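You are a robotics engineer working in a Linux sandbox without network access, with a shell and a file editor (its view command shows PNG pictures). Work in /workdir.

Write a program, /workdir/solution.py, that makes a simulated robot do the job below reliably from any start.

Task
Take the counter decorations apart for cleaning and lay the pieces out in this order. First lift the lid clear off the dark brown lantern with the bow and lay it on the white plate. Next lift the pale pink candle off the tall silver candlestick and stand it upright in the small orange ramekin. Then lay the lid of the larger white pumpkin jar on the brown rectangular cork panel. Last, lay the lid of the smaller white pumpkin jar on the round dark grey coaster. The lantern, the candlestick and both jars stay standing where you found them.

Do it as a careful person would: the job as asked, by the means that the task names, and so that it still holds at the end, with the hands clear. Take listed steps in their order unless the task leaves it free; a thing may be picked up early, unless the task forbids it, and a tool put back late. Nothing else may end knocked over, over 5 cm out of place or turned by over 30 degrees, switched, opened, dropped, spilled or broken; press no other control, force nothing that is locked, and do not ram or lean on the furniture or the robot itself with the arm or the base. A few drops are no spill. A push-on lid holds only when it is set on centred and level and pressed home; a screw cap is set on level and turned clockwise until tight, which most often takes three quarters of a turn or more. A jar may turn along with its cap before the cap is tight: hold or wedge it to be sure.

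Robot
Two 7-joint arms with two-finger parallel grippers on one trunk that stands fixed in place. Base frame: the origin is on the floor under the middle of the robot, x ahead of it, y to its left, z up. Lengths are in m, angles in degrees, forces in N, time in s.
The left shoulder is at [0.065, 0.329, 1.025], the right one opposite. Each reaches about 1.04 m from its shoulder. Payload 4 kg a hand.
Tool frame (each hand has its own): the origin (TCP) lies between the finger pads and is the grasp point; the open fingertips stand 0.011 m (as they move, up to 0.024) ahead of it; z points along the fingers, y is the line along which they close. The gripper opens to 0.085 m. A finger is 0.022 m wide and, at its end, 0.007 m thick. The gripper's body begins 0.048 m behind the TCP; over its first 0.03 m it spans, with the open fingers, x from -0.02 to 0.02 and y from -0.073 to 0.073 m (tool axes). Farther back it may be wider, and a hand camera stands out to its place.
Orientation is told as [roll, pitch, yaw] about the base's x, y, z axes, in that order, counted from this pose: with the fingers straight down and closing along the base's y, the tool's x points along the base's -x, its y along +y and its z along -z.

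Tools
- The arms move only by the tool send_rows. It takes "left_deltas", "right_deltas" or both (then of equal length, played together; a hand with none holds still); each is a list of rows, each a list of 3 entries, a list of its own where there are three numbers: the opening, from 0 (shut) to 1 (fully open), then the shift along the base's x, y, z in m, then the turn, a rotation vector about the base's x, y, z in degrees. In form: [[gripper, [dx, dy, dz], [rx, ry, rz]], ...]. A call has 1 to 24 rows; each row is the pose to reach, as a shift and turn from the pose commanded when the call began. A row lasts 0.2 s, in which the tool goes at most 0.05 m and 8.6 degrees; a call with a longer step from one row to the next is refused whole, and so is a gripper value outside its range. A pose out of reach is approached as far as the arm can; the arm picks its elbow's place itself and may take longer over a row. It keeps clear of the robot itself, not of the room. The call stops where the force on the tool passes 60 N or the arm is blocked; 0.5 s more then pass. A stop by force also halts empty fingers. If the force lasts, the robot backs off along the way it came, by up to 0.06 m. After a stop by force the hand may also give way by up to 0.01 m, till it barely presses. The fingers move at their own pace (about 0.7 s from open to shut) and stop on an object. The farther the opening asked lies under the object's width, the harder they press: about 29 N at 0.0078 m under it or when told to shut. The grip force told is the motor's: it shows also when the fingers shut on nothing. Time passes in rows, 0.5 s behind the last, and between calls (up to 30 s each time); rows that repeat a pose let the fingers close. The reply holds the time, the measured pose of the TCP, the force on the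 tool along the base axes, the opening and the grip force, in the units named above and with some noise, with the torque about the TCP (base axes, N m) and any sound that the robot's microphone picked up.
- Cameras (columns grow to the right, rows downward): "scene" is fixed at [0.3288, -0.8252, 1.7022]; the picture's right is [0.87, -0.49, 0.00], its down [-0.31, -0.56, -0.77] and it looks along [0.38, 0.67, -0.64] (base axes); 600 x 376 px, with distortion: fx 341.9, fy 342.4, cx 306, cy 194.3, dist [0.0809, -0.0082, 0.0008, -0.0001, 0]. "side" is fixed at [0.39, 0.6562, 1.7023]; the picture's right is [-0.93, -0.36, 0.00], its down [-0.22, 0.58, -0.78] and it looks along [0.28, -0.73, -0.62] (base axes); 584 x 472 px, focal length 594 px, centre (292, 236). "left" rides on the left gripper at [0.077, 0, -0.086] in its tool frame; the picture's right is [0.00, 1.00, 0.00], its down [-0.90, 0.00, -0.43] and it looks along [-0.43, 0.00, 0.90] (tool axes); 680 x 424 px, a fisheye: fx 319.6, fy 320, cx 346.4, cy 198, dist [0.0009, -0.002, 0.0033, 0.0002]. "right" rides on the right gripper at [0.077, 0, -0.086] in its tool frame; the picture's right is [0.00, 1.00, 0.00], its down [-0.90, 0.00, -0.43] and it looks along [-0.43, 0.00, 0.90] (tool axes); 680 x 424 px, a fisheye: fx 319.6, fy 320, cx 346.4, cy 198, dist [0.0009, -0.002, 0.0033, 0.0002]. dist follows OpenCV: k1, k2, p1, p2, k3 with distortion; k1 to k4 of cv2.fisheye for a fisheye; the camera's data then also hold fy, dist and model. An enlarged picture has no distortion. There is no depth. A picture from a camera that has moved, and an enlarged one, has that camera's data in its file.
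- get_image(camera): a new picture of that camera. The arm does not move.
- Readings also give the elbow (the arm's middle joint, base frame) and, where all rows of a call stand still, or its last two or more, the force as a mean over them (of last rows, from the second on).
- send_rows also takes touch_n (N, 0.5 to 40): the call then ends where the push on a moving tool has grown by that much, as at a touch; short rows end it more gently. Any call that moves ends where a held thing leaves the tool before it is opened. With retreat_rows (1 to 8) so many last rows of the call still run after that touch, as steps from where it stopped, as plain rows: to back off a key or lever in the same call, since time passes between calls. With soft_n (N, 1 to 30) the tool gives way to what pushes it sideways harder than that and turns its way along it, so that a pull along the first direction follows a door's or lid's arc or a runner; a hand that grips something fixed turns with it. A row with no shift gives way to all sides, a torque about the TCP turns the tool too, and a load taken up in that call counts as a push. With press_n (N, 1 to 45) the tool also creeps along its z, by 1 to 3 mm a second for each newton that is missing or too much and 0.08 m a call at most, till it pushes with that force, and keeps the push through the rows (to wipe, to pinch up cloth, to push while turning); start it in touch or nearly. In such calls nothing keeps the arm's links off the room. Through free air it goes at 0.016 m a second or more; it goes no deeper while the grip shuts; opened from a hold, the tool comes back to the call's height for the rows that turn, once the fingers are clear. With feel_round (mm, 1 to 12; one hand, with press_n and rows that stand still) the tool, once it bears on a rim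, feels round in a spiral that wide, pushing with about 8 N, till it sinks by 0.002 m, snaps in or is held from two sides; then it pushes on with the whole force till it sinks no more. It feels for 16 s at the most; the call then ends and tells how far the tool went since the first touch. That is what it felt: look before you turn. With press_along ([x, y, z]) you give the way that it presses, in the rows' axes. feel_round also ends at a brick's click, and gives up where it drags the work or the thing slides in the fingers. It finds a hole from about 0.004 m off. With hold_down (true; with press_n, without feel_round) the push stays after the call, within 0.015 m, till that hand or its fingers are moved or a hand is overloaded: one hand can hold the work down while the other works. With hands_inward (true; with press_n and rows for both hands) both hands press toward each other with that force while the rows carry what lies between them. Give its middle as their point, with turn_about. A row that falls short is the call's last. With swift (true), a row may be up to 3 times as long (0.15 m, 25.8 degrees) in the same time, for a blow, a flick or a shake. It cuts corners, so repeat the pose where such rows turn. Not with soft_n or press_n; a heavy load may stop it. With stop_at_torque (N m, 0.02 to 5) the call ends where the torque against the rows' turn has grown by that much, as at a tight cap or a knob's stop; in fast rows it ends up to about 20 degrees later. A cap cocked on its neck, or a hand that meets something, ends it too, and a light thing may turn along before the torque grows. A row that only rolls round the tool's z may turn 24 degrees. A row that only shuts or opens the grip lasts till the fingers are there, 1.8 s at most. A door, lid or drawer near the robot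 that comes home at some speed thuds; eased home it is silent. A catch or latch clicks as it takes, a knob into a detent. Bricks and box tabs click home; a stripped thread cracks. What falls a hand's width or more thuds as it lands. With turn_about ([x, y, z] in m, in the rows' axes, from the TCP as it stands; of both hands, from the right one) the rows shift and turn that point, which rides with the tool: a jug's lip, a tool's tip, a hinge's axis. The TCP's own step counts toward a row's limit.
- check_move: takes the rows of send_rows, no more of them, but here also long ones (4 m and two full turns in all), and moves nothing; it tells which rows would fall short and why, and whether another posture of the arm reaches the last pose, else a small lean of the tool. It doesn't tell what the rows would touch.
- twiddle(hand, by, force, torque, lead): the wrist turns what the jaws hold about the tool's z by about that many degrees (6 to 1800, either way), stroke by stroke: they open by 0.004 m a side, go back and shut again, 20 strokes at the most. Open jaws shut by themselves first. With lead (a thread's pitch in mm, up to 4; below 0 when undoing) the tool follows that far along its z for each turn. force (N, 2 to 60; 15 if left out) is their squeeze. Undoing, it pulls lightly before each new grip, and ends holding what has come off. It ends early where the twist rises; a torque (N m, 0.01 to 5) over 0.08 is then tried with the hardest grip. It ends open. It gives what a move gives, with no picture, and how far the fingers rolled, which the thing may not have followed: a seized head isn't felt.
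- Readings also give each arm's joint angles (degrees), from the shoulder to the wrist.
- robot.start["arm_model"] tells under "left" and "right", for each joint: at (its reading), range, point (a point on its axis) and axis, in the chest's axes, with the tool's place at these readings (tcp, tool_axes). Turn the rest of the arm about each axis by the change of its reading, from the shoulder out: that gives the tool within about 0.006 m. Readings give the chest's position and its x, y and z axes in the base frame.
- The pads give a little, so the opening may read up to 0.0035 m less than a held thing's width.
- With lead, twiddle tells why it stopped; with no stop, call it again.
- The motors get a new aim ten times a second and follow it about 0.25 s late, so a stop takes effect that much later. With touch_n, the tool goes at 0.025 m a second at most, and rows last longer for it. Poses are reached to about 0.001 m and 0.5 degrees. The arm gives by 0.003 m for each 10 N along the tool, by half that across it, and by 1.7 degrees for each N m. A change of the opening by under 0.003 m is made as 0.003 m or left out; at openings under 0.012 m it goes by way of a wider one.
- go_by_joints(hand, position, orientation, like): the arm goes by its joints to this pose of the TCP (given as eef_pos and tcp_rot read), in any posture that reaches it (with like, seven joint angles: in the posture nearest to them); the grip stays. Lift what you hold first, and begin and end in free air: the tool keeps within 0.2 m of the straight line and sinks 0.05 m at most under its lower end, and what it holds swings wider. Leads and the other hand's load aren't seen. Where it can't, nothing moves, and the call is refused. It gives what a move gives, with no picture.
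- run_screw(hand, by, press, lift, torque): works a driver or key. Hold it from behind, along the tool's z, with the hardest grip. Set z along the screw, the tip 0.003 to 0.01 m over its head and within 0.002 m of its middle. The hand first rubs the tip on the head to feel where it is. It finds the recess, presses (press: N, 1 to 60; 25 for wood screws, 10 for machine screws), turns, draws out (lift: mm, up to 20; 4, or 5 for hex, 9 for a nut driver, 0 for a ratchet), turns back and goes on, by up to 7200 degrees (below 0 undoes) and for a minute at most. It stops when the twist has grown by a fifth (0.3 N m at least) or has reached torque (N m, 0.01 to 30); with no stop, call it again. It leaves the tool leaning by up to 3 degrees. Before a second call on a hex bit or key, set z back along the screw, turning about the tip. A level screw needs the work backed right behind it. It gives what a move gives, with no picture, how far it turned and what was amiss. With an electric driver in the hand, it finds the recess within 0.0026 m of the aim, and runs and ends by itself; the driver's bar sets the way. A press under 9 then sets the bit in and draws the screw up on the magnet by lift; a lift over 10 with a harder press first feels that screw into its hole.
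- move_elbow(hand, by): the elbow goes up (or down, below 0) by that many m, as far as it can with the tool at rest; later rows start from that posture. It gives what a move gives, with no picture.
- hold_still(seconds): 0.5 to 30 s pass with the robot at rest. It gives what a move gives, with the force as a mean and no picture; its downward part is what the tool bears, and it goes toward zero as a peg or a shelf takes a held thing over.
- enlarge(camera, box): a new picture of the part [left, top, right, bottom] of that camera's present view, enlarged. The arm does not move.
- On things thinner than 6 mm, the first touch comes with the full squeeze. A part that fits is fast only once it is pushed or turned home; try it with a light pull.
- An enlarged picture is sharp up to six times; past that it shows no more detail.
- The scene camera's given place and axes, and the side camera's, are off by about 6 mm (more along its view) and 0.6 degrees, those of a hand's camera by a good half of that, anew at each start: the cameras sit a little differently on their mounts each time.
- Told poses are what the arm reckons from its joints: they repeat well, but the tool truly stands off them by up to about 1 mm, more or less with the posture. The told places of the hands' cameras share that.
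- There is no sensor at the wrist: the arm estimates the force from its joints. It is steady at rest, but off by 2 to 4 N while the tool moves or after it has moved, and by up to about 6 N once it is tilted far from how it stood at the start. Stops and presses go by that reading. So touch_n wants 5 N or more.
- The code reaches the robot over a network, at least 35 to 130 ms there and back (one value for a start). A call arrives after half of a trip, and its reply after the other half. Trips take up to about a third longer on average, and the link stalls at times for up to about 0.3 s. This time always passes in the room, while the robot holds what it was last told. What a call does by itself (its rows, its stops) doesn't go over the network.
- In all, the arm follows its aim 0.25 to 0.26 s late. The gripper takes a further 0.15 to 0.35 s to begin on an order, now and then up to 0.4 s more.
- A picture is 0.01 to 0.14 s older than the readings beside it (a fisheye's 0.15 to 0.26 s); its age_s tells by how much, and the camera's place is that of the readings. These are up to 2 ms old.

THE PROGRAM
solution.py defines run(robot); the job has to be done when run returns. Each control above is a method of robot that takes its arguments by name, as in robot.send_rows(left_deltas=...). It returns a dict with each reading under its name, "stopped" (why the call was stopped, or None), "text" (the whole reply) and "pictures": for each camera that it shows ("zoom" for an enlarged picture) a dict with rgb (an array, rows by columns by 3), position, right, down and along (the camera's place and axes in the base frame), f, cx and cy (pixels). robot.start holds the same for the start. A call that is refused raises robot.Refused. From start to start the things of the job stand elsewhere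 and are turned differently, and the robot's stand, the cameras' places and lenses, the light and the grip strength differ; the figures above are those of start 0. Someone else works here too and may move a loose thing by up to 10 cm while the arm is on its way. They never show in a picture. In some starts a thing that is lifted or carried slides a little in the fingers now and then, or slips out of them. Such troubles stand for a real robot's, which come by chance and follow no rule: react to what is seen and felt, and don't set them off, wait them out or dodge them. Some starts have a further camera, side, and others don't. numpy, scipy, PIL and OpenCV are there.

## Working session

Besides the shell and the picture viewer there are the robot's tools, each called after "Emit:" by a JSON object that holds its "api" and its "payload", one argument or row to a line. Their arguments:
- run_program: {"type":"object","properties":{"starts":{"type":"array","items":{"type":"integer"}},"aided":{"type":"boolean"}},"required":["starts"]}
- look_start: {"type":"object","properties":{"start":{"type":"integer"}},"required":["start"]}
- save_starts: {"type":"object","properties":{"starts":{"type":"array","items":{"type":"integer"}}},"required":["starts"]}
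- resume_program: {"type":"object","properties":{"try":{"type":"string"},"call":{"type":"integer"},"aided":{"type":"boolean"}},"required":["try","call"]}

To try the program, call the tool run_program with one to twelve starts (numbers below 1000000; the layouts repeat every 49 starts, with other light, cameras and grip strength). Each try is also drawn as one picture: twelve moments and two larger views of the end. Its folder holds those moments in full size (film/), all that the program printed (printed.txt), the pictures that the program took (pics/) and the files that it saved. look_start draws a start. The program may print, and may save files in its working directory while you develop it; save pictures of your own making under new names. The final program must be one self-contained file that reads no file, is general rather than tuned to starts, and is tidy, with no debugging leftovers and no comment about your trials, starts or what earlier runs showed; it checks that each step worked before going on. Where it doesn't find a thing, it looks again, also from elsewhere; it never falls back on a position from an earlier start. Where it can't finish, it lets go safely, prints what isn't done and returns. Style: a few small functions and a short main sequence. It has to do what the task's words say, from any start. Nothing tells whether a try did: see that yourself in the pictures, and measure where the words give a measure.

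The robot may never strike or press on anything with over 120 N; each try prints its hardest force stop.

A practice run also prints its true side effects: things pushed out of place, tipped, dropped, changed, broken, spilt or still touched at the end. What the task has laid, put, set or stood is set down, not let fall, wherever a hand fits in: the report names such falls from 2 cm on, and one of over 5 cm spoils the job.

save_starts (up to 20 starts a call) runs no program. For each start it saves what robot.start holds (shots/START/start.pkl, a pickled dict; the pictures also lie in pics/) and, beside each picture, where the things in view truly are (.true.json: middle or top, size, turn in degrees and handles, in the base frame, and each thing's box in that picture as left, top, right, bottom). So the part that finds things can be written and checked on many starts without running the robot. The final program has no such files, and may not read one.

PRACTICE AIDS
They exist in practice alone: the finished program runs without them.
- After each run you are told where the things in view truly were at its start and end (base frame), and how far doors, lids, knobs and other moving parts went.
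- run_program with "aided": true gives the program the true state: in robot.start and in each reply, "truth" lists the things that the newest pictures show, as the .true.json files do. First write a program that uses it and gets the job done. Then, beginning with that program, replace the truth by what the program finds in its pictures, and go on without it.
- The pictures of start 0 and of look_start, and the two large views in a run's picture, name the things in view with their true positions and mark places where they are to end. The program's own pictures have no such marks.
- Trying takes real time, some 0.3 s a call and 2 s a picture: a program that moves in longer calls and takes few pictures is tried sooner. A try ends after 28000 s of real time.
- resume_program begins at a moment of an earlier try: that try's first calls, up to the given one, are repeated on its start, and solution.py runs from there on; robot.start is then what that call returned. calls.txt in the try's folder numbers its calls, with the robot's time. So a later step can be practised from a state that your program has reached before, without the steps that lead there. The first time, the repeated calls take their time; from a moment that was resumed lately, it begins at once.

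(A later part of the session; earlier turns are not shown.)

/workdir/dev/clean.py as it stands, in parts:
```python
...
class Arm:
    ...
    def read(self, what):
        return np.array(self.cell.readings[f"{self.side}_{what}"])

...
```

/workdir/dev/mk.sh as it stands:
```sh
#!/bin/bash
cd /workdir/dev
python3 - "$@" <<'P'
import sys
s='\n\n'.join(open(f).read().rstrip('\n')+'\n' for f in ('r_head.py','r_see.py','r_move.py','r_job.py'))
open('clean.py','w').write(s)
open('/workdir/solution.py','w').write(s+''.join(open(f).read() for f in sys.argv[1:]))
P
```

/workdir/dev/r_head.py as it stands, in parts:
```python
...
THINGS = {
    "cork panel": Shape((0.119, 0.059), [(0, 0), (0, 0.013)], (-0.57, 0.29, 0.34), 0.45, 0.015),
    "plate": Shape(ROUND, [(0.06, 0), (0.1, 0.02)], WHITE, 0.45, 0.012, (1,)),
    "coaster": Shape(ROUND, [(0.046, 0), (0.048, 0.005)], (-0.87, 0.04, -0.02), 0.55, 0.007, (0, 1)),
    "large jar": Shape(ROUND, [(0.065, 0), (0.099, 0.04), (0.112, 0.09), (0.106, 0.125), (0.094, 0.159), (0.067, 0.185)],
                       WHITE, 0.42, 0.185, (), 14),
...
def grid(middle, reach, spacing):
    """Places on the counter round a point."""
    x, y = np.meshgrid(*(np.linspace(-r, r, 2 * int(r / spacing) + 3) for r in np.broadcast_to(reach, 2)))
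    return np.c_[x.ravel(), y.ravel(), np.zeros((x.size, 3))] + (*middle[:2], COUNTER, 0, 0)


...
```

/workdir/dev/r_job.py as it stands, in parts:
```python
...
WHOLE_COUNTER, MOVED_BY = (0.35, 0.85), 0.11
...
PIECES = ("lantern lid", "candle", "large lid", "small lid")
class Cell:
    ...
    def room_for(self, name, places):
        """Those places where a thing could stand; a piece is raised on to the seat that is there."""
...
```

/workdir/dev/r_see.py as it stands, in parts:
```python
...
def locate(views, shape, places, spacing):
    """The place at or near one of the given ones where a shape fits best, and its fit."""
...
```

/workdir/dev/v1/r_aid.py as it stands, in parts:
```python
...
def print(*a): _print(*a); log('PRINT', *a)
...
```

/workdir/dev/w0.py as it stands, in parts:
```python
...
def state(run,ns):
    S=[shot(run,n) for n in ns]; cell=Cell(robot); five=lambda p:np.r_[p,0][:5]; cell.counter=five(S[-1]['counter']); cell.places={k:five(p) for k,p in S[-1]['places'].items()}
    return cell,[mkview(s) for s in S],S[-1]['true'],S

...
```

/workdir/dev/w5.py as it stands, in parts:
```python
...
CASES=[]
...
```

```bash
cd /workdir/dev && cat r_aid.py x_drop.py lg.sh && cat fake2.py && cat w0.py w6.py && ls /workdir /workdir/dev
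```

```text
# ---- development aids
import pickle, time
np.set_printoptions(precision=4, suppress=True, linewidth=200)
NAMES = {'lantern lid': 'lantern lid', 'side plate': 'plate', 'mauve cone candle': 'candle', 'orange ramekin': 'ramekin', 'large pumpkin jar lid': 'large lid',
         'small pumpkin jar lid': 'small lid', 'blistered cork panel': 'cork panel', 'slate coaster': 'coaster', 'silver candlestick': 'candlestick',
         'brown candle lantern': 'lantern', 'large pumpkin jar': 'large jar', 'small pumpkin jar': 'small jar'}
LOG = open('log.txt', 'w', buffering=1)
_print = print
def log(*a): _print('%3d %4.0f' % (STATE['n'], time.process_time()), *a, file=LOG)
def print(*a): _print(*a); log('PRINT', *a)
TRUE, STATE = {}, {'n': 0, 'shots': 0}
def note_truth(reply):
    for t in reply.get('truth', []):
        n = NAMES.get(t['name'])
        if n:
            TRUE[n] = np.r_[t['centre'][:2], t['foot_top_z'][0], t['yaw'] + (90 if 'lantern' in n else 0), t['tilt'], t['centre'][2]]
            if n == 'lantern': TRUE[n][:2] += 0.008 * ahead(TRUE[n][3])[:2]
def wrap(owner, name):
    def deco(f):
        old = getattr(owner, name) if owner else globals()[name]
        new = lambda *a, **k: f(old, *a, **k)
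        setattr(owner, name, new) if owner else globals().__setitem__(name, new)
    return deco
@wrap(Cell, 'call')
def _(old, cell, control, **arguments):
    if not TRUE: note_truth(cell.robot.start)
    reply = old(cell, control, **arguments)
    STATE['n'] += 1
    was = dict(TRUE); note_truth(reply)
    for a in cell.arms.values():
        if a.hold and a.hold.piece in TRUE:
            n = a.hold.piece; held = STATE.get('held')
            rel = (np.r_[TRUE[n][:2], TRUE[n][5]] - a.read('eef_pos')) @ a.frame
            if held is None or np.abs(rel - held).max() > 0.0025:
                log('  HOLD', n, rel, 'tilt', TRUE[n][4], 'w', a.read('width'), a.hold.width, 'tcp', a.pose); STATE['held'] = rel
            was.pop(n, None)
    for n in was:
        if np.abs(was[n][:3] - TRUE[n][:3]).max() > 0.0025:
            log('  MOVED', control, n, was[n], '->', TRUE[n], 'L', cell.arms['left'].pose, 'R', cell.arms['right'].pose)
    extra = [l for l in reply['text'].split('\n') if any(k in l for k in ('sound', 'heard', 'left the', 'thud', 'slip'))]
    if extra: log('  SOUND', extra)
    if reply.get('stopped'): log('  stopped', str(reply['stopped'])[:80])
    return reply
@wrap(Arm, 'look')
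def _(old, arm):
    view = old(arm); STATE['shots'] += 1; view.n = STATE['shots']
    if hasattr(view, 'picture'):
        pic = dict(view.picture); pic['png'] = cv2.imencode('.png', pic.pop('rgb'))[1]
        pickle.dump(dict(cam=arm.side, n=STATE['n'], pic=pic, true=dict(TRUE), mount=arm.mount.copy(), places=dict(arm.cell.places), counter=arm.cell.counter,
                         read={k: v for k, v in arm.cell.readings.items() if k.startswith(('left_', 'right_'))}), open('shot_%02d.pkl' % view.n, 'wb'))
    return view
@wrap(None, 'locate')
def _(old, *a):
    STATE['loc'] = old(*a); return STATE['loc']
def err(name, p): return ((p[:3] - TRUE[name][:3]) * 1e3).round(1) if name in TRUE else p.round(3)
@wrap(Cell, 'find')
def _(old, cell, name, views, around, reach):
    STATE['loc'] = (np.zeros(4), 0); ok = old(cell, name, views, around, reach); p, q = STATE['loc']
    log('find', name, [v.n for v in views], 'reach', reach, 'ok' if ok else 'NO', 'q %.2f' % q, 'err', err(name, p)); return ok
@wrap(Cell, 'confirm')
def _(old, cell, name, view):
    ok = old(cell, name, view); p = cell.places[name]
    log('confirm', name, view.n, 'ok' if ok else 'NO', 'q %.2f' % view.fit(THINGS[name], p[None])[0], 'err', err(name, p)); return ok
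@wrap(Arm, 'choose')
def _(old, arm, legs, ranges, price, skip=None):
    best = old(arm, legs, ranges, price, skip)
    log('choose', arm.side, skip, best[0].round(3), 'gap %.3f' % arm.risk(polyline(legs(best)), skip)[1][0]); return best
@wrap(Arm, 'follow')
def _(old, arm, path, stride, **options):
    if stride == 0.03: log('travel', arm.side, path[-1].round(3), 'gap %.3f' % arm.risk(path[None])[1][0])
    r = old(arm, path, stride, **options)
    if options: log('touch', r, 'dz %.1f' % ((arm.pose[2] - path[-1][2] - 0.012) * 1e3), 'w', arm.read('width'))
    return r


RAW = {}
@wrap(None, 'note_truth')
def _(old, reply):
    old(reply)
    for t in reply.get('truth', []):
        if t['name'] in NAMES: RAW[NAMES[t['name']]] = t
class Dropped(Trouble): pass
def drop_once(cell, step, rng):
    """Pick, start the carry and open the fingers somewhere on the way."""
    arm = cell.arms[step.side]; follow = Arm.follow
    def cut(a, path, stride, **o):
        if a.hold and (stride == 0.03 or (stride == 0.005 and at_lift)):
            if stride == 0.005: follow(a, np.array([path[0], path[0] + 0.7 * (path[1] - path[0])]), stride)
            else: follow(a, path[:max(2, int(len(path) * rng.uniform(0.15, 0.9)))], stride)
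            a.set_opening(step.width + 0.012); cell.call('hold_still', seconds=2); a.set_opening(0)
            raise Dropped()
        return follow(a, path, stride, **o)
    at_lift = step.piece == 'candle' and rng.random() < 0.5
    Arm.follow = cut
    try:
        pick(cell, step, arm); put(cell, step, arm)
    except Dropped: log('DROP', step.piece, 'lift' if at_lift else 'carry', arm.pose.round(3))
    finally: Arm.follow = follow
def run(robot):
    cell = Cell(robot); rng = np.random.default_rng(int(abs(robot.start['pictures']['left']['rgb'].sum())))
    withdraw(cell); take_stock(cell, STEPS)
    for step in STEPS:
        try:
            drop_once(cell, step, rng)
        except Trouble as t: log('TROUBLE', t)
        try:
            withdraw(cell); cell.places.pop(step.piece, None)
            cell.call('get_image', camera='scene')
            point = np.r_[cell.let_go[step.piece][:2], COUNTER + 0.03]
            arm = cell.arms['left' if point[1] > 0 else 'right']
            views = [look_at(arm, point, h, 55) for h in ((-70, -15), (15, 70))]
            rest(arm)
            log('FELL', step.piece, [v.n for v in views], point, TRUE[step.piece], RAW[step.piece])
            cell.find(step.piece, views, point, 0.2)
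        except Trouble as t: log('TROUBLE', t)
    survey(cell); log('END', {n: TRUE[n] for n in PIECES})
#!/bin/bash
# condensed log: drop survey finds
grep -v -E 'find .*\[[0-9]+, [0-9]+, [0-9]+, [0-9]+, [0-9]+, [0-9]+\]' /workdir/runs/$1/log.txt | sed -E 's/ +/ /g' | cut -c1-${2:-200}
import sys,time; sys.path.insert(0,'/workdir/dev')
from fake import *
class V:
    def fit(s,shape,at): return np.ones(len(at))
def make(n,move=None):
    g={}; exec(open('/workdir/dev/clean.py').read(),g)
    g['Arm'].look=lambda arm:V()
    def find(cell,name,views,around,reach):
        T=g['TRUE']
        if name in T: cell.places[name]=T[name][:4].copy()
        return name in T
    def calibrate(cell,cams):
        T=g['TRUE']; L=T['lantern lid'][:2].copy(); cell.counter=np.r_[L[0]+.165,0,.915,0]
        for n,o in {'green vase': (.35, .03), 'storage jar': (.19, .205), 'yellow vase': (.31, -.73), 'basket': (.01, -.84), 'large jar': (.26, -.33), 'small jar': (.23, -.545), 'lantern': (0, 0), 'candlestick': (0, .17)}.items():
            T.setdefault(n,np.r_[L+o,.915,0,0,0])
    g['Cell'].find=find; g['calibrate']=calibrate
    exec(open('/workdir/dev/r_aid.py').read().replace("open('log.txt'","open('flog_%d.txt'"%n),g)
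    r=Fake(g,n,move); old=g['lower']
    def lower(arm,down): r.floor=down[2]; return old(arm,down)
    g['lower']=lower
    return g,r
if __name__=='__main__':
    for n in map(int,sys.argv[1:]):
        t=time.time(); g,r=make(n); g['run'](r)
        gaps=[float(l.split('gap')[1]) for l in open('flog_%d.txt'%n) if 'gap' in l]
        print('== start',n,'%.0fs'%(time.time()-t),sorted(gaps)[:5],flush=True)
import sys,time; sys.path.insert(0,'/workdir/dev')
from data import *; from mont import mont
np.set_printoptions(precision=3,suppress=True,linewidth=180)
exec(open('/workdir/dev/clean.py').read())
class robot: start=pickle.load(open('/workdir/shots/0/start.pkl','rb'))
def shot(run,n):
    d=pickle.load(open('/workdir/runs/%s/shot_%02d.pkl'%(run,n),'rb')); d['pic']['rgb']=cv2.imdecode(d['pic'].pop('png'),1)
    for k in ('position','right','down','along','dist'): d['pic'][k]=np.array(d['pic'][k],float)
    return d
def mkview(s,mount=None):
    c=s['cam']; return View(s['pic'],np.array(s['read'][c+'_eef_pos']),Rotation.from_euler('xyz',s['read'][c+'_tcp_rot'],degrees=True).as_matrix()@FINGERS_DOWN,s['mount'] if mount is None else mount)
def state(run,ns):
    S=[shot(run,n) for n in ns]; cell=Cell(robot); five=lambda p:np.r_[p,0][:5]; cell.counter=five(S[-1]['counter']); cell.places={k:five(p) for k,p in S[-1]['places'].items()}
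    return cell,[mkview(s) for s in S],S[-1]['true'],S

def draw(v,shape,p,im=None,col=(0,255,0),z=3,half=60):
    c=v.project((p[:3]+.03*place_axes(p)[2])[None,None])[0,0]; x,y=int(c[0]),int(c[1])
    x=min(max(x,0),679); y=min(max(y,0),423)
    im=cv2.copyMakeBorder(v.picture['rgb'][:,:,::-1],half,half,half,half,0)[y:y+2*half,x:x+2*half]; im=cv2.resize(im,None,fx=z,fy=z,interpolation=cv2.INTER_CUBIC)
    P,_,sh=(box_outline if any(shape.core) else round_outline)(shape,p[None],v.eye)
    for u in v.project(P)[sh]: cv2.circle(im,tuple(int(k) for k in (u-(x,y)+half+.5)*z),1,col,-1)
    return im
exec(open('w5.py').read())
ims=[]
for run,name,ns,last,t in CASES:
    if t['tilt']<60 or name=='lantern lid': continue
    cell,V,T,S=state(run,ns+last); sh=THINGS[name]
    if name!='candle': sh=sh._replace(ribs=0,profile=sh.profile+[(0.011,0.061)],rims=(0,1,3))
    h=.05 if name=='candle' else .0305
    P=np.array([[*t['centre'],hd,t['tilt']] for hd in np.arange(-180,180,3.)]); P[:,:3]-=h*place_axes(P)[:,2]
    F=np.array([v.fit(sh,P) for v in V]); k=F.sum(0).argmax(); p=P[k]
    print(run,name,p,'yaw',t['yaw'],F[:,k].round(2))
    o=np.argsort(-F[:,k])[:3]; ims+=[draw(V[i],sh,p,z=2,half=70) for i in o]
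mont(ims,6,'m1.png')
/workdir:
dev
pics
runs
shots
solution.py
start0

/workdir/dev:
base.py
cab.py
cal5.pkl
calib.pkl
clean.py
data.py
e1.py
e2.py
e3.py
fake.py
fake2.py
fake_all.txt
feas.py
flog_0.txt
flog_1.txt
flog_10.txt
flog_11.txt
flog_12.txt
flog_13.txt
flog_14.txt
flog_15.txt
flog_16.txt
flog_17.txt
flog_18.txt
flog_19.txt
flog_2.txt
flog_20.txt
flog_21.txt
flog_22.txt
flog_23.txt
flog_24.txt
flog_25.txt
flog_26.txt
flog_27.txt
flog_28.txt
flog_29.txt
flog_3.txt
flog_30.txt
flog_31.txt
flog_32.txt
flog_33.txt
flog_34.txt
flog_35.txt
flog_4.txt
flog_5.txt
flog_6.txt
flog_7.txt
flog_8.txt
flog_9.txt
geo.py
kin.py
lg.sh
log.txt
m1.png
m2.png
m3.png
mk.sh
mont.py
mounts.pkl
p_aid.py
p_head.py
p_job0.py
p_move.py
probe2.pkl
q_head.py
q_see.py
r_aid.py
r_head.py
r_job.py
r_move.py
r_see.py
st.py
t1.py
t10.py
t11.py
t12.py
t13.py
t14.py
t15.py
t2.py
t3.py
t4.py
t5.py
t6.py
t7.py
t8.py
t9.py
tab.py
tab.txt
tab2.py
u1.py
u2.py
u3.py
u4.py
u5.py
u6.py
u7.py
u8.py
v1
v1.py
v2.py
vis.py
w0.py
w1.py
w2.py
w3.py
w4.py
w5.py
w6.py
x_drop.py
```

```bash
cd /workdir/dev && cat fake.py w5.py w4.py st.py; ls /workdir/runs | tr '\n' ' '
```

```text
"""Kinematic stand-in for the robot, to test the planner offline."""
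import sys, pickle; sys.path.insert(0,'/workdir/dev')
import numpy as np
from tab import truth as tr
def load(files):
    g={}; exec(''.join(open('/workdir/dev/'+f).read() for f in files),g); return g
class Fake:
    class Refused(Exception): pass
    def __init__(s,g,n,move=None):
        s.g=g; s.start=pickle.load(open(f'/workdir/shots/{n}/start.pkl','rb')); s.T=tr(n)
        if move: move(s.T)
        s.start['truth']=[t for t in s.T.values() if 'size' in t]
        class C: robot=s
        s.arms={k:g['Arm'](C,k) for k in('left','right')}; s.r={k:v for k,v in s.start.items() if k.startswith(('left_','right_'))}; s.held=None
    def reply(s): return dict(s.r,stopped=None,text='',truth=[t for t in s.T.values() if 'size' in t],pictures={})
    def setq(s,side,q):
        Rot=s.g['Rotation']; P,A,R=s.arms[side].chain(q); s.r[side+'_joint angles']=np.degrees(q[0]); s.r[side+'_eef_pos']=P[0,7]
        s.r[side+'_tcp_rot']=Rot.from_matrix(R[0]@s.g['FINGERS_DOWN']).as_euler('xyz',degrees=True)
    def pose(s,p,R):
        h=np.degrees(np.arctan2(R[0,1],-R[1,1])); return np.r_[p,h,np.degrees(np.arctan2(R[:,2]@s.g['ahead'](h),-R[2,2]))][None]
    def go_by_joints(s,hand,position,orientation,like):
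        R=s.g['Rotation'].from_euler('xyz',orientation,degrees=True).as_matrix()@s.g['FINGERS_DOWN']
        s.setq(hand,s.arms[hand].track(np.radians([like]),s.pose(position,R),30)[0]); return s.reply()
    def send_rows(s,touch_n=None,**k):
        Rot=s.g['Rotation']; (side,rows),=k.items(); side=side[:-7]
        p=np.array(s.r[side+'_eef_pos']); R=Rot.from_euler('xyz',s.r[side+'_tcp_rot'],degrees=True).as_matrix()@s.g['FINGERS_DOWN']; q=np.radians([s.r[side+'_joint angles']])
        floor=getattr(s,'floor',0)
        if touch_n: n=len(rows); rows=[r for r in rows if p[2]+r[1][2]>floor] or rows[:1]; touch_n=len(rows)<n
        for g,d,t in rows:
            q=s.arms[side].track(q,s.pose(p+d,Rot.from_rotvec(t,degrees=True).as_matrix()@R),4)[0]
        s.setq(side,q); p2=s.r[side+'_eef_pos']
        if g>0: s.r[side+'_width']=g*0.085; s.held=s.held if s.held and s.held[0]!=side else None
        elif not s.held:
            n=min((n for n in s.T if n.endswith(('lid','candle')) and 'size' in s.T[n]),key=lambda n:np.linalg.norm(s.T[n]['centre']-p2))
            s.held=(side,n,(s.T[n]['centre']-p2)@R); s.r[side+'_width']=0.0417 if 'lantern' in n else 0.023
        if s.held and s.held[0]==side:
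            t=s.T[s.held[1]]; c=p2+s.arms[side].chain(q)[2][0]@s.held[2]; t['centre']=c; t['foot_top_z']=[c[2]-t['size'][2]/2,0]
        return dict(s.reply(),stopped='touch' if touch_n else None)
    def hold_still(s,seconds): return s.reply()
if __name__=='__main__':
    for n in map(int,sys.argv[1:]):
        g=load(['p_head.py','p_move.py','p_job0.py','p_aid.py']); g['SHOT']=lambda *a:None
        print('== start',n); g['run'](Fake(g,n))
exec(open('w0.py').read())
import re
CASES=[]
for f in sorted(glob.glob('/workdir/runs/02[67]*/log.txt')):
    L=open(f).read(); run=f.split('/')[3]; last=eval(re.findall(r'find plate (\[.*?\])',L)[-1])
    for name,ns,t in re.findall(r'FELL (.*?) (\[\d+, \d+\]) .* (\{.*\})',L):
        t=eval(t)
        if t['centre'][2]>.5: CASES.append((run,name,eval(ns),last,t))
CASES.append(('025_start53','small lid',[36,37],[30,31,32,33,34,35],dict(centre=[.656,-.494,.944],tilt=130,yaw=-50)))
import re,glob,numpy as np
rows=[]
for f in sorted(glob.glob('/workdir/runs/02[67]*/log.txt')):
    L=open(f).read().split('\n')
    for i,l in enumerate(L):
        if 'TROUBLE' in l: print(f,l)
        m=re.search(r'DROP (.*?) (lift|carry) \[(.*)\]',l)
        if m: kind=m[2]; at=[float(x) for x in m[3].split()]
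        m=re.search(r'FELL (.*?) (\[\d+, \d+\]) .* (\{.*\})',l)
        if m:
            t=eval(m[3]); q=re.search(r'(ok|NO) q (\S+) err (.*)',L[i+1])
            rows.append('%-11s %-12s %-5s from %.2f %5.2f %.2f -> %5.2f %5.2f %.3f tilt %3d  %s %s %s'%(m[1],f.split('/')[3],kind,*at[:3],*t['centre'],t['tilt'],*q.groups()))
print('\n'.join(sorted(rows)))
import sys,re,glob,collections,numpy as np
R=collections.defaultdict(list)
for p in sys.argv[1:]:
  for f in sorted(glob.glob('/workdir/runs/'+p+'*/log.txt')):
    prev=None
    for l in open(f):
        m=re.search(r'(find|confirm) (.*?) (\[.*?\]|\d+) (?:reach (.*?) )?(ok|NO) q (\S+) err \[(.*)\]',l)
        if not m: continue
        kind,name,vs,reach,ok,q,e=m.groups(); n=vs.count(',')+1; e=[float(x) for x in e.split()]
        tag='confirm' if kind=='confirm' else 'survey' if n==6 else 'done' if reach=='0.04' else 'seek' if n==2 else 'hover' if prev==(name,1) else 'watch'
        if tag=='survey' and int(vs[1:].split(',')[0])>1: tag='resurvey'
        prev=(name,n) if tag!='hover' else None
        R[tag,name].append((float(q),np.hypot(*e[:2]) if len(e)==3 else 0,ok=='ok'))
for k in sorted(R):
    if k[0]=='resurvey': continue
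    a=np.array(R[k]); ok=a[:,2]>0
    print('%-8s%-12s n%3d q %.2f..%.2f..%.2f  NO %d  err %.1f max %.1f'%(*k,len(a),a[:,0].min(),np.median(a[:,0]),a[:,0].max(),(~ok).sum(),np.median(a[ok,1]) if ok.any() else 0,a[ok,1].max() if ok.any() else 0))
003_start0 003_start2 004_start2 005_start2 006_start3 007_start0 007_start21 007_start5 008_start21 009_start50 009_start51 009_start52 009_start53 009_start55 009_start56 009_start57 009_start58 009_start59 009_start60 009_start61 009_start62 010_start53 011_start21 011_start51 011_start53 011_start55 011_start59 012_start55 013_start59 014_start53 014_start55 014_start59 014_start62 015_start53 016_start53 016_start55 016_start59 016_start62 017_start0 017_start21 017_start5 017_start50 017_start53 017_start56 017_start58 017_start61 017_start63 017_start65 017_start67 017_start70 018_start0 019_start0 020_start0 021_start0 022_start21 022_start5 022_start50 022_start53 022_start56 022_start58 022_start61 022_start63 023_start0 024_start1 024_start4 024_start53 024_start55 024_start59 024_start62 024_start7 024_start8 025_start1 025_start53 025_start62 026_start2 027_start10 027_start11 027_start12 027_start13 027_start14 027_start3 027_start6 027_start9 
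```

```bash
cd /workdir/dev && python3 st.py 017 022 023 024 025 2>&1 | head -60; python3 w4.py
```

```text
confirm candle       n 11 q 0.35..0.46..0.52  NO 0  err 1.6 max 3.0
confirm lantern lid  n 14 q 0.47..0.52..0.56  NO 0  err 0.8 max 1.5
confirm large lid    n 12 q 0.37..0.40..0.43  NO 0  err 1.3 max 3.1
confirm small lid    n 11 q 0.36..0.40..0.44  NO 0  err 0.9 max 3.1
done    candle       n 10 q 0.29..0.43..0.53  NO 0  err 2.1 max 4.2
done    lantern lid  n 11 q 0.53..0.66..0.70  NO 0  err 1.7 max 2.5
done    large lid    n 10 q 0.29..0.34..0.37  NO 0  err 1.3 max 1.9
done    small lid    n  8 q 0.26..0.33..0.41  NO 0  err 0.7 max 2.1
hover   coaster      n  8 q 0.22..0.27..0.34  NO 8  err 0.0 max 0.0
hover   cork panel   n 10 q 0.43..0.49..0.58  NO 3  err 1.1 max 3.0
hover   plate        n 11 q 0.40..0.52..0.59  NO 2  err 1.4 max 2.6
hover   ramekin      n 10 q 0.25..0.35..0.43  NO 0  err 1.7 max 4.7
seek    lantern lid  n  1 q 0.55..0.55..0.55  NO 0  err 1.9 max 1.9
seek    small lid    n 16 q 0.09..0.14..0.24  NO 14  err 319.3 max 320.2
survey  basket       n 12 q 0.42..0.45..0.47  NO 0  err 0.0 max 0.0
survey  candle       n 12 q 0.53..0.56..0.63  NO 0  err 1.3 max 2.1
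survey  candlestick  n 12 q 0.54..0.57..0.59  NO 0  err 1.5 max 2.9
survey  coaster      n 24 q 1.03..1.15..1.18  NO 0  err 1.6 max 5.2
survey  cork panel   n 24 q 0.76..0.91..0.96  NO 0  err 1.6 max 5.8
survey  green vase   n 12 q 0.65..0.70..0.74  NO 0  err 0.0 max 0.0
survey  lantern      n 12 q 0.30..0.34..0.38  NO 0  err 2.5 max 3.6
survey  lantern lid  n 12 q 0.25..0.27..0.28  NO 0  err 2.4 max 3.6
survey  large jar    n 12 q 0.57..0.59..0.62  NO 0  err 0.0 max 0.0
survey  large lid    n 12 q 0.28..0.31..0.35  NO 0  err 2.2 max 3.1
survey  plate        n 24 q 0.66..0.85..1.01  NO 0  err 1.1 max 6.5
survey  ramekin      n 12 q 0.37..0.57..0.66  NO 0  err 1.9 max 3.1
survey  small jar    n 12 q 0.58..0.60..0.63  NO 0  err 0.0 max 0.0
survey  small lid    n 12 q 0.21..0.23..0.24  NO 0  err 4.0 max 5.5
survey  storage jar  n 12 q 0.37..0.41..0.45  NO 0  err 0.0 max 0.0
survey  yellow vase  n 12 q 0.48..0.51..0.53  NO 0  err 0.0 max 0.0
watch   coaster      n  8 q 1.05..1.13..1.16  NO 0  err 1.8 max 2.5
watch   cork panel   n 10 q 0.80..0.93..0.99  NO 0  err 1.1 max 2.6
watch   plate        n 13 q 0.84..0.89..0.99  NO 0  err 2.2 max 3.1
watch   ramekin      n 10 q 0.31..0.41..0.48  NO 0  err 1.2 max 5.2
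/workdir/runs/027_start11/log.txt  82   35 TROUBLE the large lid does not sit well in the fingers
/workdir/runs/027_start12/log.txt 108   43 TROUBLE the small lid does not sit well in the fingers
/workdir/runs/027_start13/log.txt 108   40 TROUBLE the right arm fell short: stopped in row 10 (right hand): the held thing left the tool; the commanded pose is now the measured one
/workdir/runs/027_start6/log.txt  56   33 TROUBLE the candle does not sit well in the fingers
candle      026_start2   carry from 0.72  0.32 1.31 ->  0.95  0.31 0.928 tilt  95  NO 0.24 [-426.6  125.8   16. ]
candle      027_start10  lift  from 0.62  0.37 1.32 ->  0.62  0.37 1.265 tilt   0  NO 0.16 [ 137.2  -12.1 -300. ]
candle      027_start11  carry from 0.71  0.27 1.28 ->  0.74  0.33 0.928 tilt  95  NO 0.24 [67.  12.2 15. ]
candle      027_start12  lift  from 0.62  0.37 1.32 ->  0.62  0.37 1.265 tilt   0  NO 0.20 [ -16.9 -252.  -300. ]
candle      027_start13  lift  from 0.67  0.37 1.31 ->  0.67  0.37 1.265 tilt   0  NO 0.14 [ 135.9  -32.2 -300. ]
candle      027_start14  lift  from 0.67  0.37 1.31 ->  0.67  0.37 1.265 tilt   0  NO 0.16 [ 138.   -35.2 -300. ]
candle      027_start3   lift  from 0.62  0.37 1.32 ->  0.62  0.37 1.265 tilt   0  NO 0.17 [ -16.3 -248.6 -300. ]
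candle      027_start6   carry from 0.60 -0.01 1.21 ->  0.62  0.37 1.265 tilt   0  NO 0.17 [ 120.6  -37.7 -300. ]
candle      027_start9   carry from 0.70  0.34 1.33 ->  0.76  0.39 0.928 tilt  95  NO 0.20 [93.4  2.6 15. ]
lantern lid 026_start2   carry from 0.70  0.20 1.23 ->  0.70  0.19 1.155 tilt   3  NO 0.17 [   9.1  165.9 -214. ]
lantern lid 027_start10  carry from 0.58 -0.04 1.15 ->  0.58 -0.04 0.951 tilt   7  ok 0.51 [2.3 0.6 6. ]
lantern lid 027_start11  carry from 0.55  0.01 1.16 ->  0.56 -0.00 0.952 tilt   6  ok 0.50 [-3.2 -1.4  6. ]
lantern lid 027_start12  carry from 0.60 -0.02 1.15 ->  0.60 -0.01 0.952 tilt   6  ok 0.48 [-1.7 -2.8  6. ]
lantern lid 027_start13  carry from 0.58  0.04 1.28 ->  0.60  0.03 0.952 tilt   9  ok 0.50 [1.9 3.2 6. ]
lantern lid 027_start14  carry from 0.52  0.10 1.32 -> -0.20  1.21 0.028 tilt   0  NO 0.14 [  765.5 -1011.9   910. ]
lantern lid 027_start3   carry from 0.67  0.09 1.23 ->  0.72  0.04 0.938 tilt 178  ok 0.25 [ 7.3 -2.   2. ]
lantern lid 027_start6   carry from 0.60 -0.01 1.21 ->  0.58  0.00 0.952 tilt   7  ok 0.50 [ 1.6 -0.5  6. ]
lantern lid 027_start9   carry from 0.63 -0.00 1.19 ->  0.65  0.01 0.951 tilt   7  ok 0.47 [ 1.3 -2.7  6. ]
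large lid   026_start2   carry from 0.79 -0.11 1.22 ->  0.65 -0.13 0.957 tilt 137  NO 0.10 [ 40.6 221.4  41. ]
large lid   027_start10  carry from 0.70 -0.20 1.21 ->  0.74 -0.22 0.955 tilt   8  ok 0.32 [-5.7  2.9  3. ]
large lid   027_start11  carry from 0.71  0.27 1.28 ->  0.88 -0.13 1.131 tilt   0  ok 0.20 [-52.5  -2.2   0. ]
large lid   027_start12  carry from 0.74 -0.15 1.21 ->  0.58 -0.17 0.956 tilt 125  NO 0.13 [ 118.3 -150.3   39. ]
large lid   027_start13  carry from 0.72 -0.18 1.20 ->  0.71 -0.19 0.961 tilt   0  ok 0.55 [-1.  -0.7  0. ]
large lid   027_start14  carry from 0.80 -0.17 1.21 ->  0.61 -0.27 0.954 tilt 127  NO 0.11 [213.3  27.4  41. ]
large lid   027_start3   carry from 0.65 -0.19 1.21 ->  0.66 -0.19 0.961 tilt   0  ok 0.52 [-1.7  0.3  0. ]
large lid   027_start6   carry from 0.79 -0.14 1.21 ->  0.51 -0.10 0.967 tilt   6  NO 0.15 [238.6 -35.5 171. ]
large lid   027_start9   carry from 0.69 -0.15 1.19 ->  0.69 -0.16 0.961 tilt   0  ok 0.52 [-1.8 -0.2  0. ]
small lid   026_start2   carry from 0.82 -0.32 1.20 ->  0.77 -0.35 0.948 tilt 125  NO 0.19 [246.3  47.2  49. ]
small lid   027_start10  carry from 0.75 -0.39 1.20 ->  0.16 -0.36 0.036 tilt   0  NO 0.13 [ 595.2   -0.9 1075. ]
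small lid   027_start11  carry from 0.68 -0.36 1.21 ->  0.68 -0.38 0.953 tilt   0  ok 0.42 [-1.2 -0.4  0. ]
small lid   027_start12  carry from 0.74 -0.15 1.21 ->  0.85 -0.34 1.111 tilt   0  NO 0.17 [-38.9  -0.8   0. ]
small lid   027_start13  carry from 0.72 -0.18 1.20 ->  0.90 -0.36 1.111 tilt   0  ok 0.33 [ 0.2 -0.3  0. ]
small lid   027_start14  carry from 0.82 -0.35 1.20 ->  0.71 -0.43 0.949 tilt 123  ok 0.20 [324.4  88.9  42. ]
small lid   027_start3   carry from 0.72 -0.36 1.20 -> -0.54 -0.30 0.028 tilt 130  NO 0.12 [1327.4   75.3  967. ]
small lid   027_start6   carry from 0.70 -0.38 1.20 ->  0.70 -0.41 0.951 tilt   6  ok 0.37 [-5.7  4.4  9. ]
small lid   027_start9   carry from 0.69 -0.32 1.17 ->  0.70 -0.33 0.950 tilt   4  ok 0.38 [-1.9 -1.1  1. ]
```

```bash
cd /workdir/dev && ./mk.sh r_aid.py && cat > w7.py <<'E'
exec(open('w5.py').read())
for run,name,ns,last,t in CASES:
    if t['tilt']>60: continue
    cell,V,T,S=state(run,last)
    for n in PIECES: cell.places.pop(n,None)
    for n in PIECES:
        if n!=name and n in T and T[n][2]>.5: cell.places[n]=np.r_[T[n][:3],0,0]
    t0=time.time()
    sp=0.016*min(np.linalg.norm(v.eye-cell.counter[:3]) for v in V)
    P=cell.room_for(name,grid(cell.counter,WHOLE_COUNTER,sp))
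    p,q=locate(V,THINGS[name],P,sp)
    print(run,name,T[name][:5],'q %.2f'%q,'err',((p[:3]-T[name][:3])*1e3).round(),'%.1fs'%(time.time()-t0),flush=True)
E
timeout 550 python3 w7.py
```

```text
026_start2 lantern lid [ 0.697  0.195  1.132 -5.     0.   ] q 0.37 err [-0.  2.  0.] 1.6s
027_start10 lantern lid [ 0.576 -0.044  0.921  0.     7.   ] q 0.65 err [4. 1. 6.] 1.6s
027_start10 candle [   0.621    0.369    1.215 -105.       0.   ] q 0.59 err [1. 1. 0.] 0.4s
027_start10 large lid [  0.738  -0.223   0.912 -74.      8.   ] q 0.26 err [-1.  1.  3.] 2.8s
027_start11 lantern lid [ 0.562 -0.003  0.921 -1.     6.   ] q 0.68 err [-2.  0.  6.] 1.5s
027_start11 large lid [  0.879  -0.128   1.1   -89.      0.   ] q 0.24 err [ 145. -713. -185.] 2.9s
027_start11 small lid [   0.681   -0.383    0.922 -106.       0.   ] q 0.28 err [-3.  0.  0.] 3.1s
027_start12 lantern lid [ 0.603 -0.014  0.921  0.     6.   ] q 0.58 err [-2.  0.  6.] 1.5s
027_start12 candle [  0.621   0.369   1.215 -99.      0.   ] q 0.63 err [-1.  1.  0.] 0.4s
027_start12 small lid [  0.85   -0.342   1.08  -89.      0.   ] q 0.22 err [ 173. -380. -165.] 3.1s
027_start13 lantern lid [0.603 0.029 0.921 4.    9.   ] q 0.64 err [1. 3. 6.] 1.4s
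027_start13 candle [  0.672   0.37    1.215 -99.      0.   ] q 0.63 err [1. 1. 0.] 0.4s
027_start13 large lid [   0.715   -0.187    0.93  -104.       0.   ] q 0.39 err [-1.  1.  0.] 2.6s
027_start13 small lid [  0.898  -0.359   1.08  -86.      0.   ] q 0.27 err [ 2. -0.  0.] 2.8s
027_start14 candle [  0.671   0.372   1.215 -96.      0.   ] q 0.58 err [-0.  0.  0.] 0.4s
027_start3 candle [  0.621   0.368   1.215 -98.      0.   ] q 0.60 err [-0.  1.  0.] 0.4s
027_start3 large lid [  0.657  -0.188   0.93  -96.      0.   ] q 0.43 err [-4.  0.  0.] 2.8s
027_start6 lantern lid [ 0.583  0.005  0.921 -5.     8.   ] q 0.54 err [1. 1. 6.] 1.5s
027_start6 candle [  0.624   0.371   1.215 -92.      0.   ] q 0.62 err [-0.  0.  0.] 0.4s
027_start6 large lid [   0.514   -0.104    0.929 -137.       6.   ] q 0.22 err [ -1.  -0. -14.] 2.8s
027_start6 small lid [  0.702  -0.406   0.913 -90.      6.   ] q 0.22 err [ 313. -313.    2.] 3.4s
027_start9 lantern lid [0.65  0.012 0.921 2.    7.   ] q 0.58 err [-0. -1.  6.] 1.6s
027_start9 large lid [  0.695  -0.164   0.93  -99.      0.   ] q 0.37 err [-2.  1.  0.] 2.8s
027_start9 small lid [   0.699   -0.329    0.914 -108.       4.   ] q 0.27 err [-2. -4.  1.] 3.0s
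```

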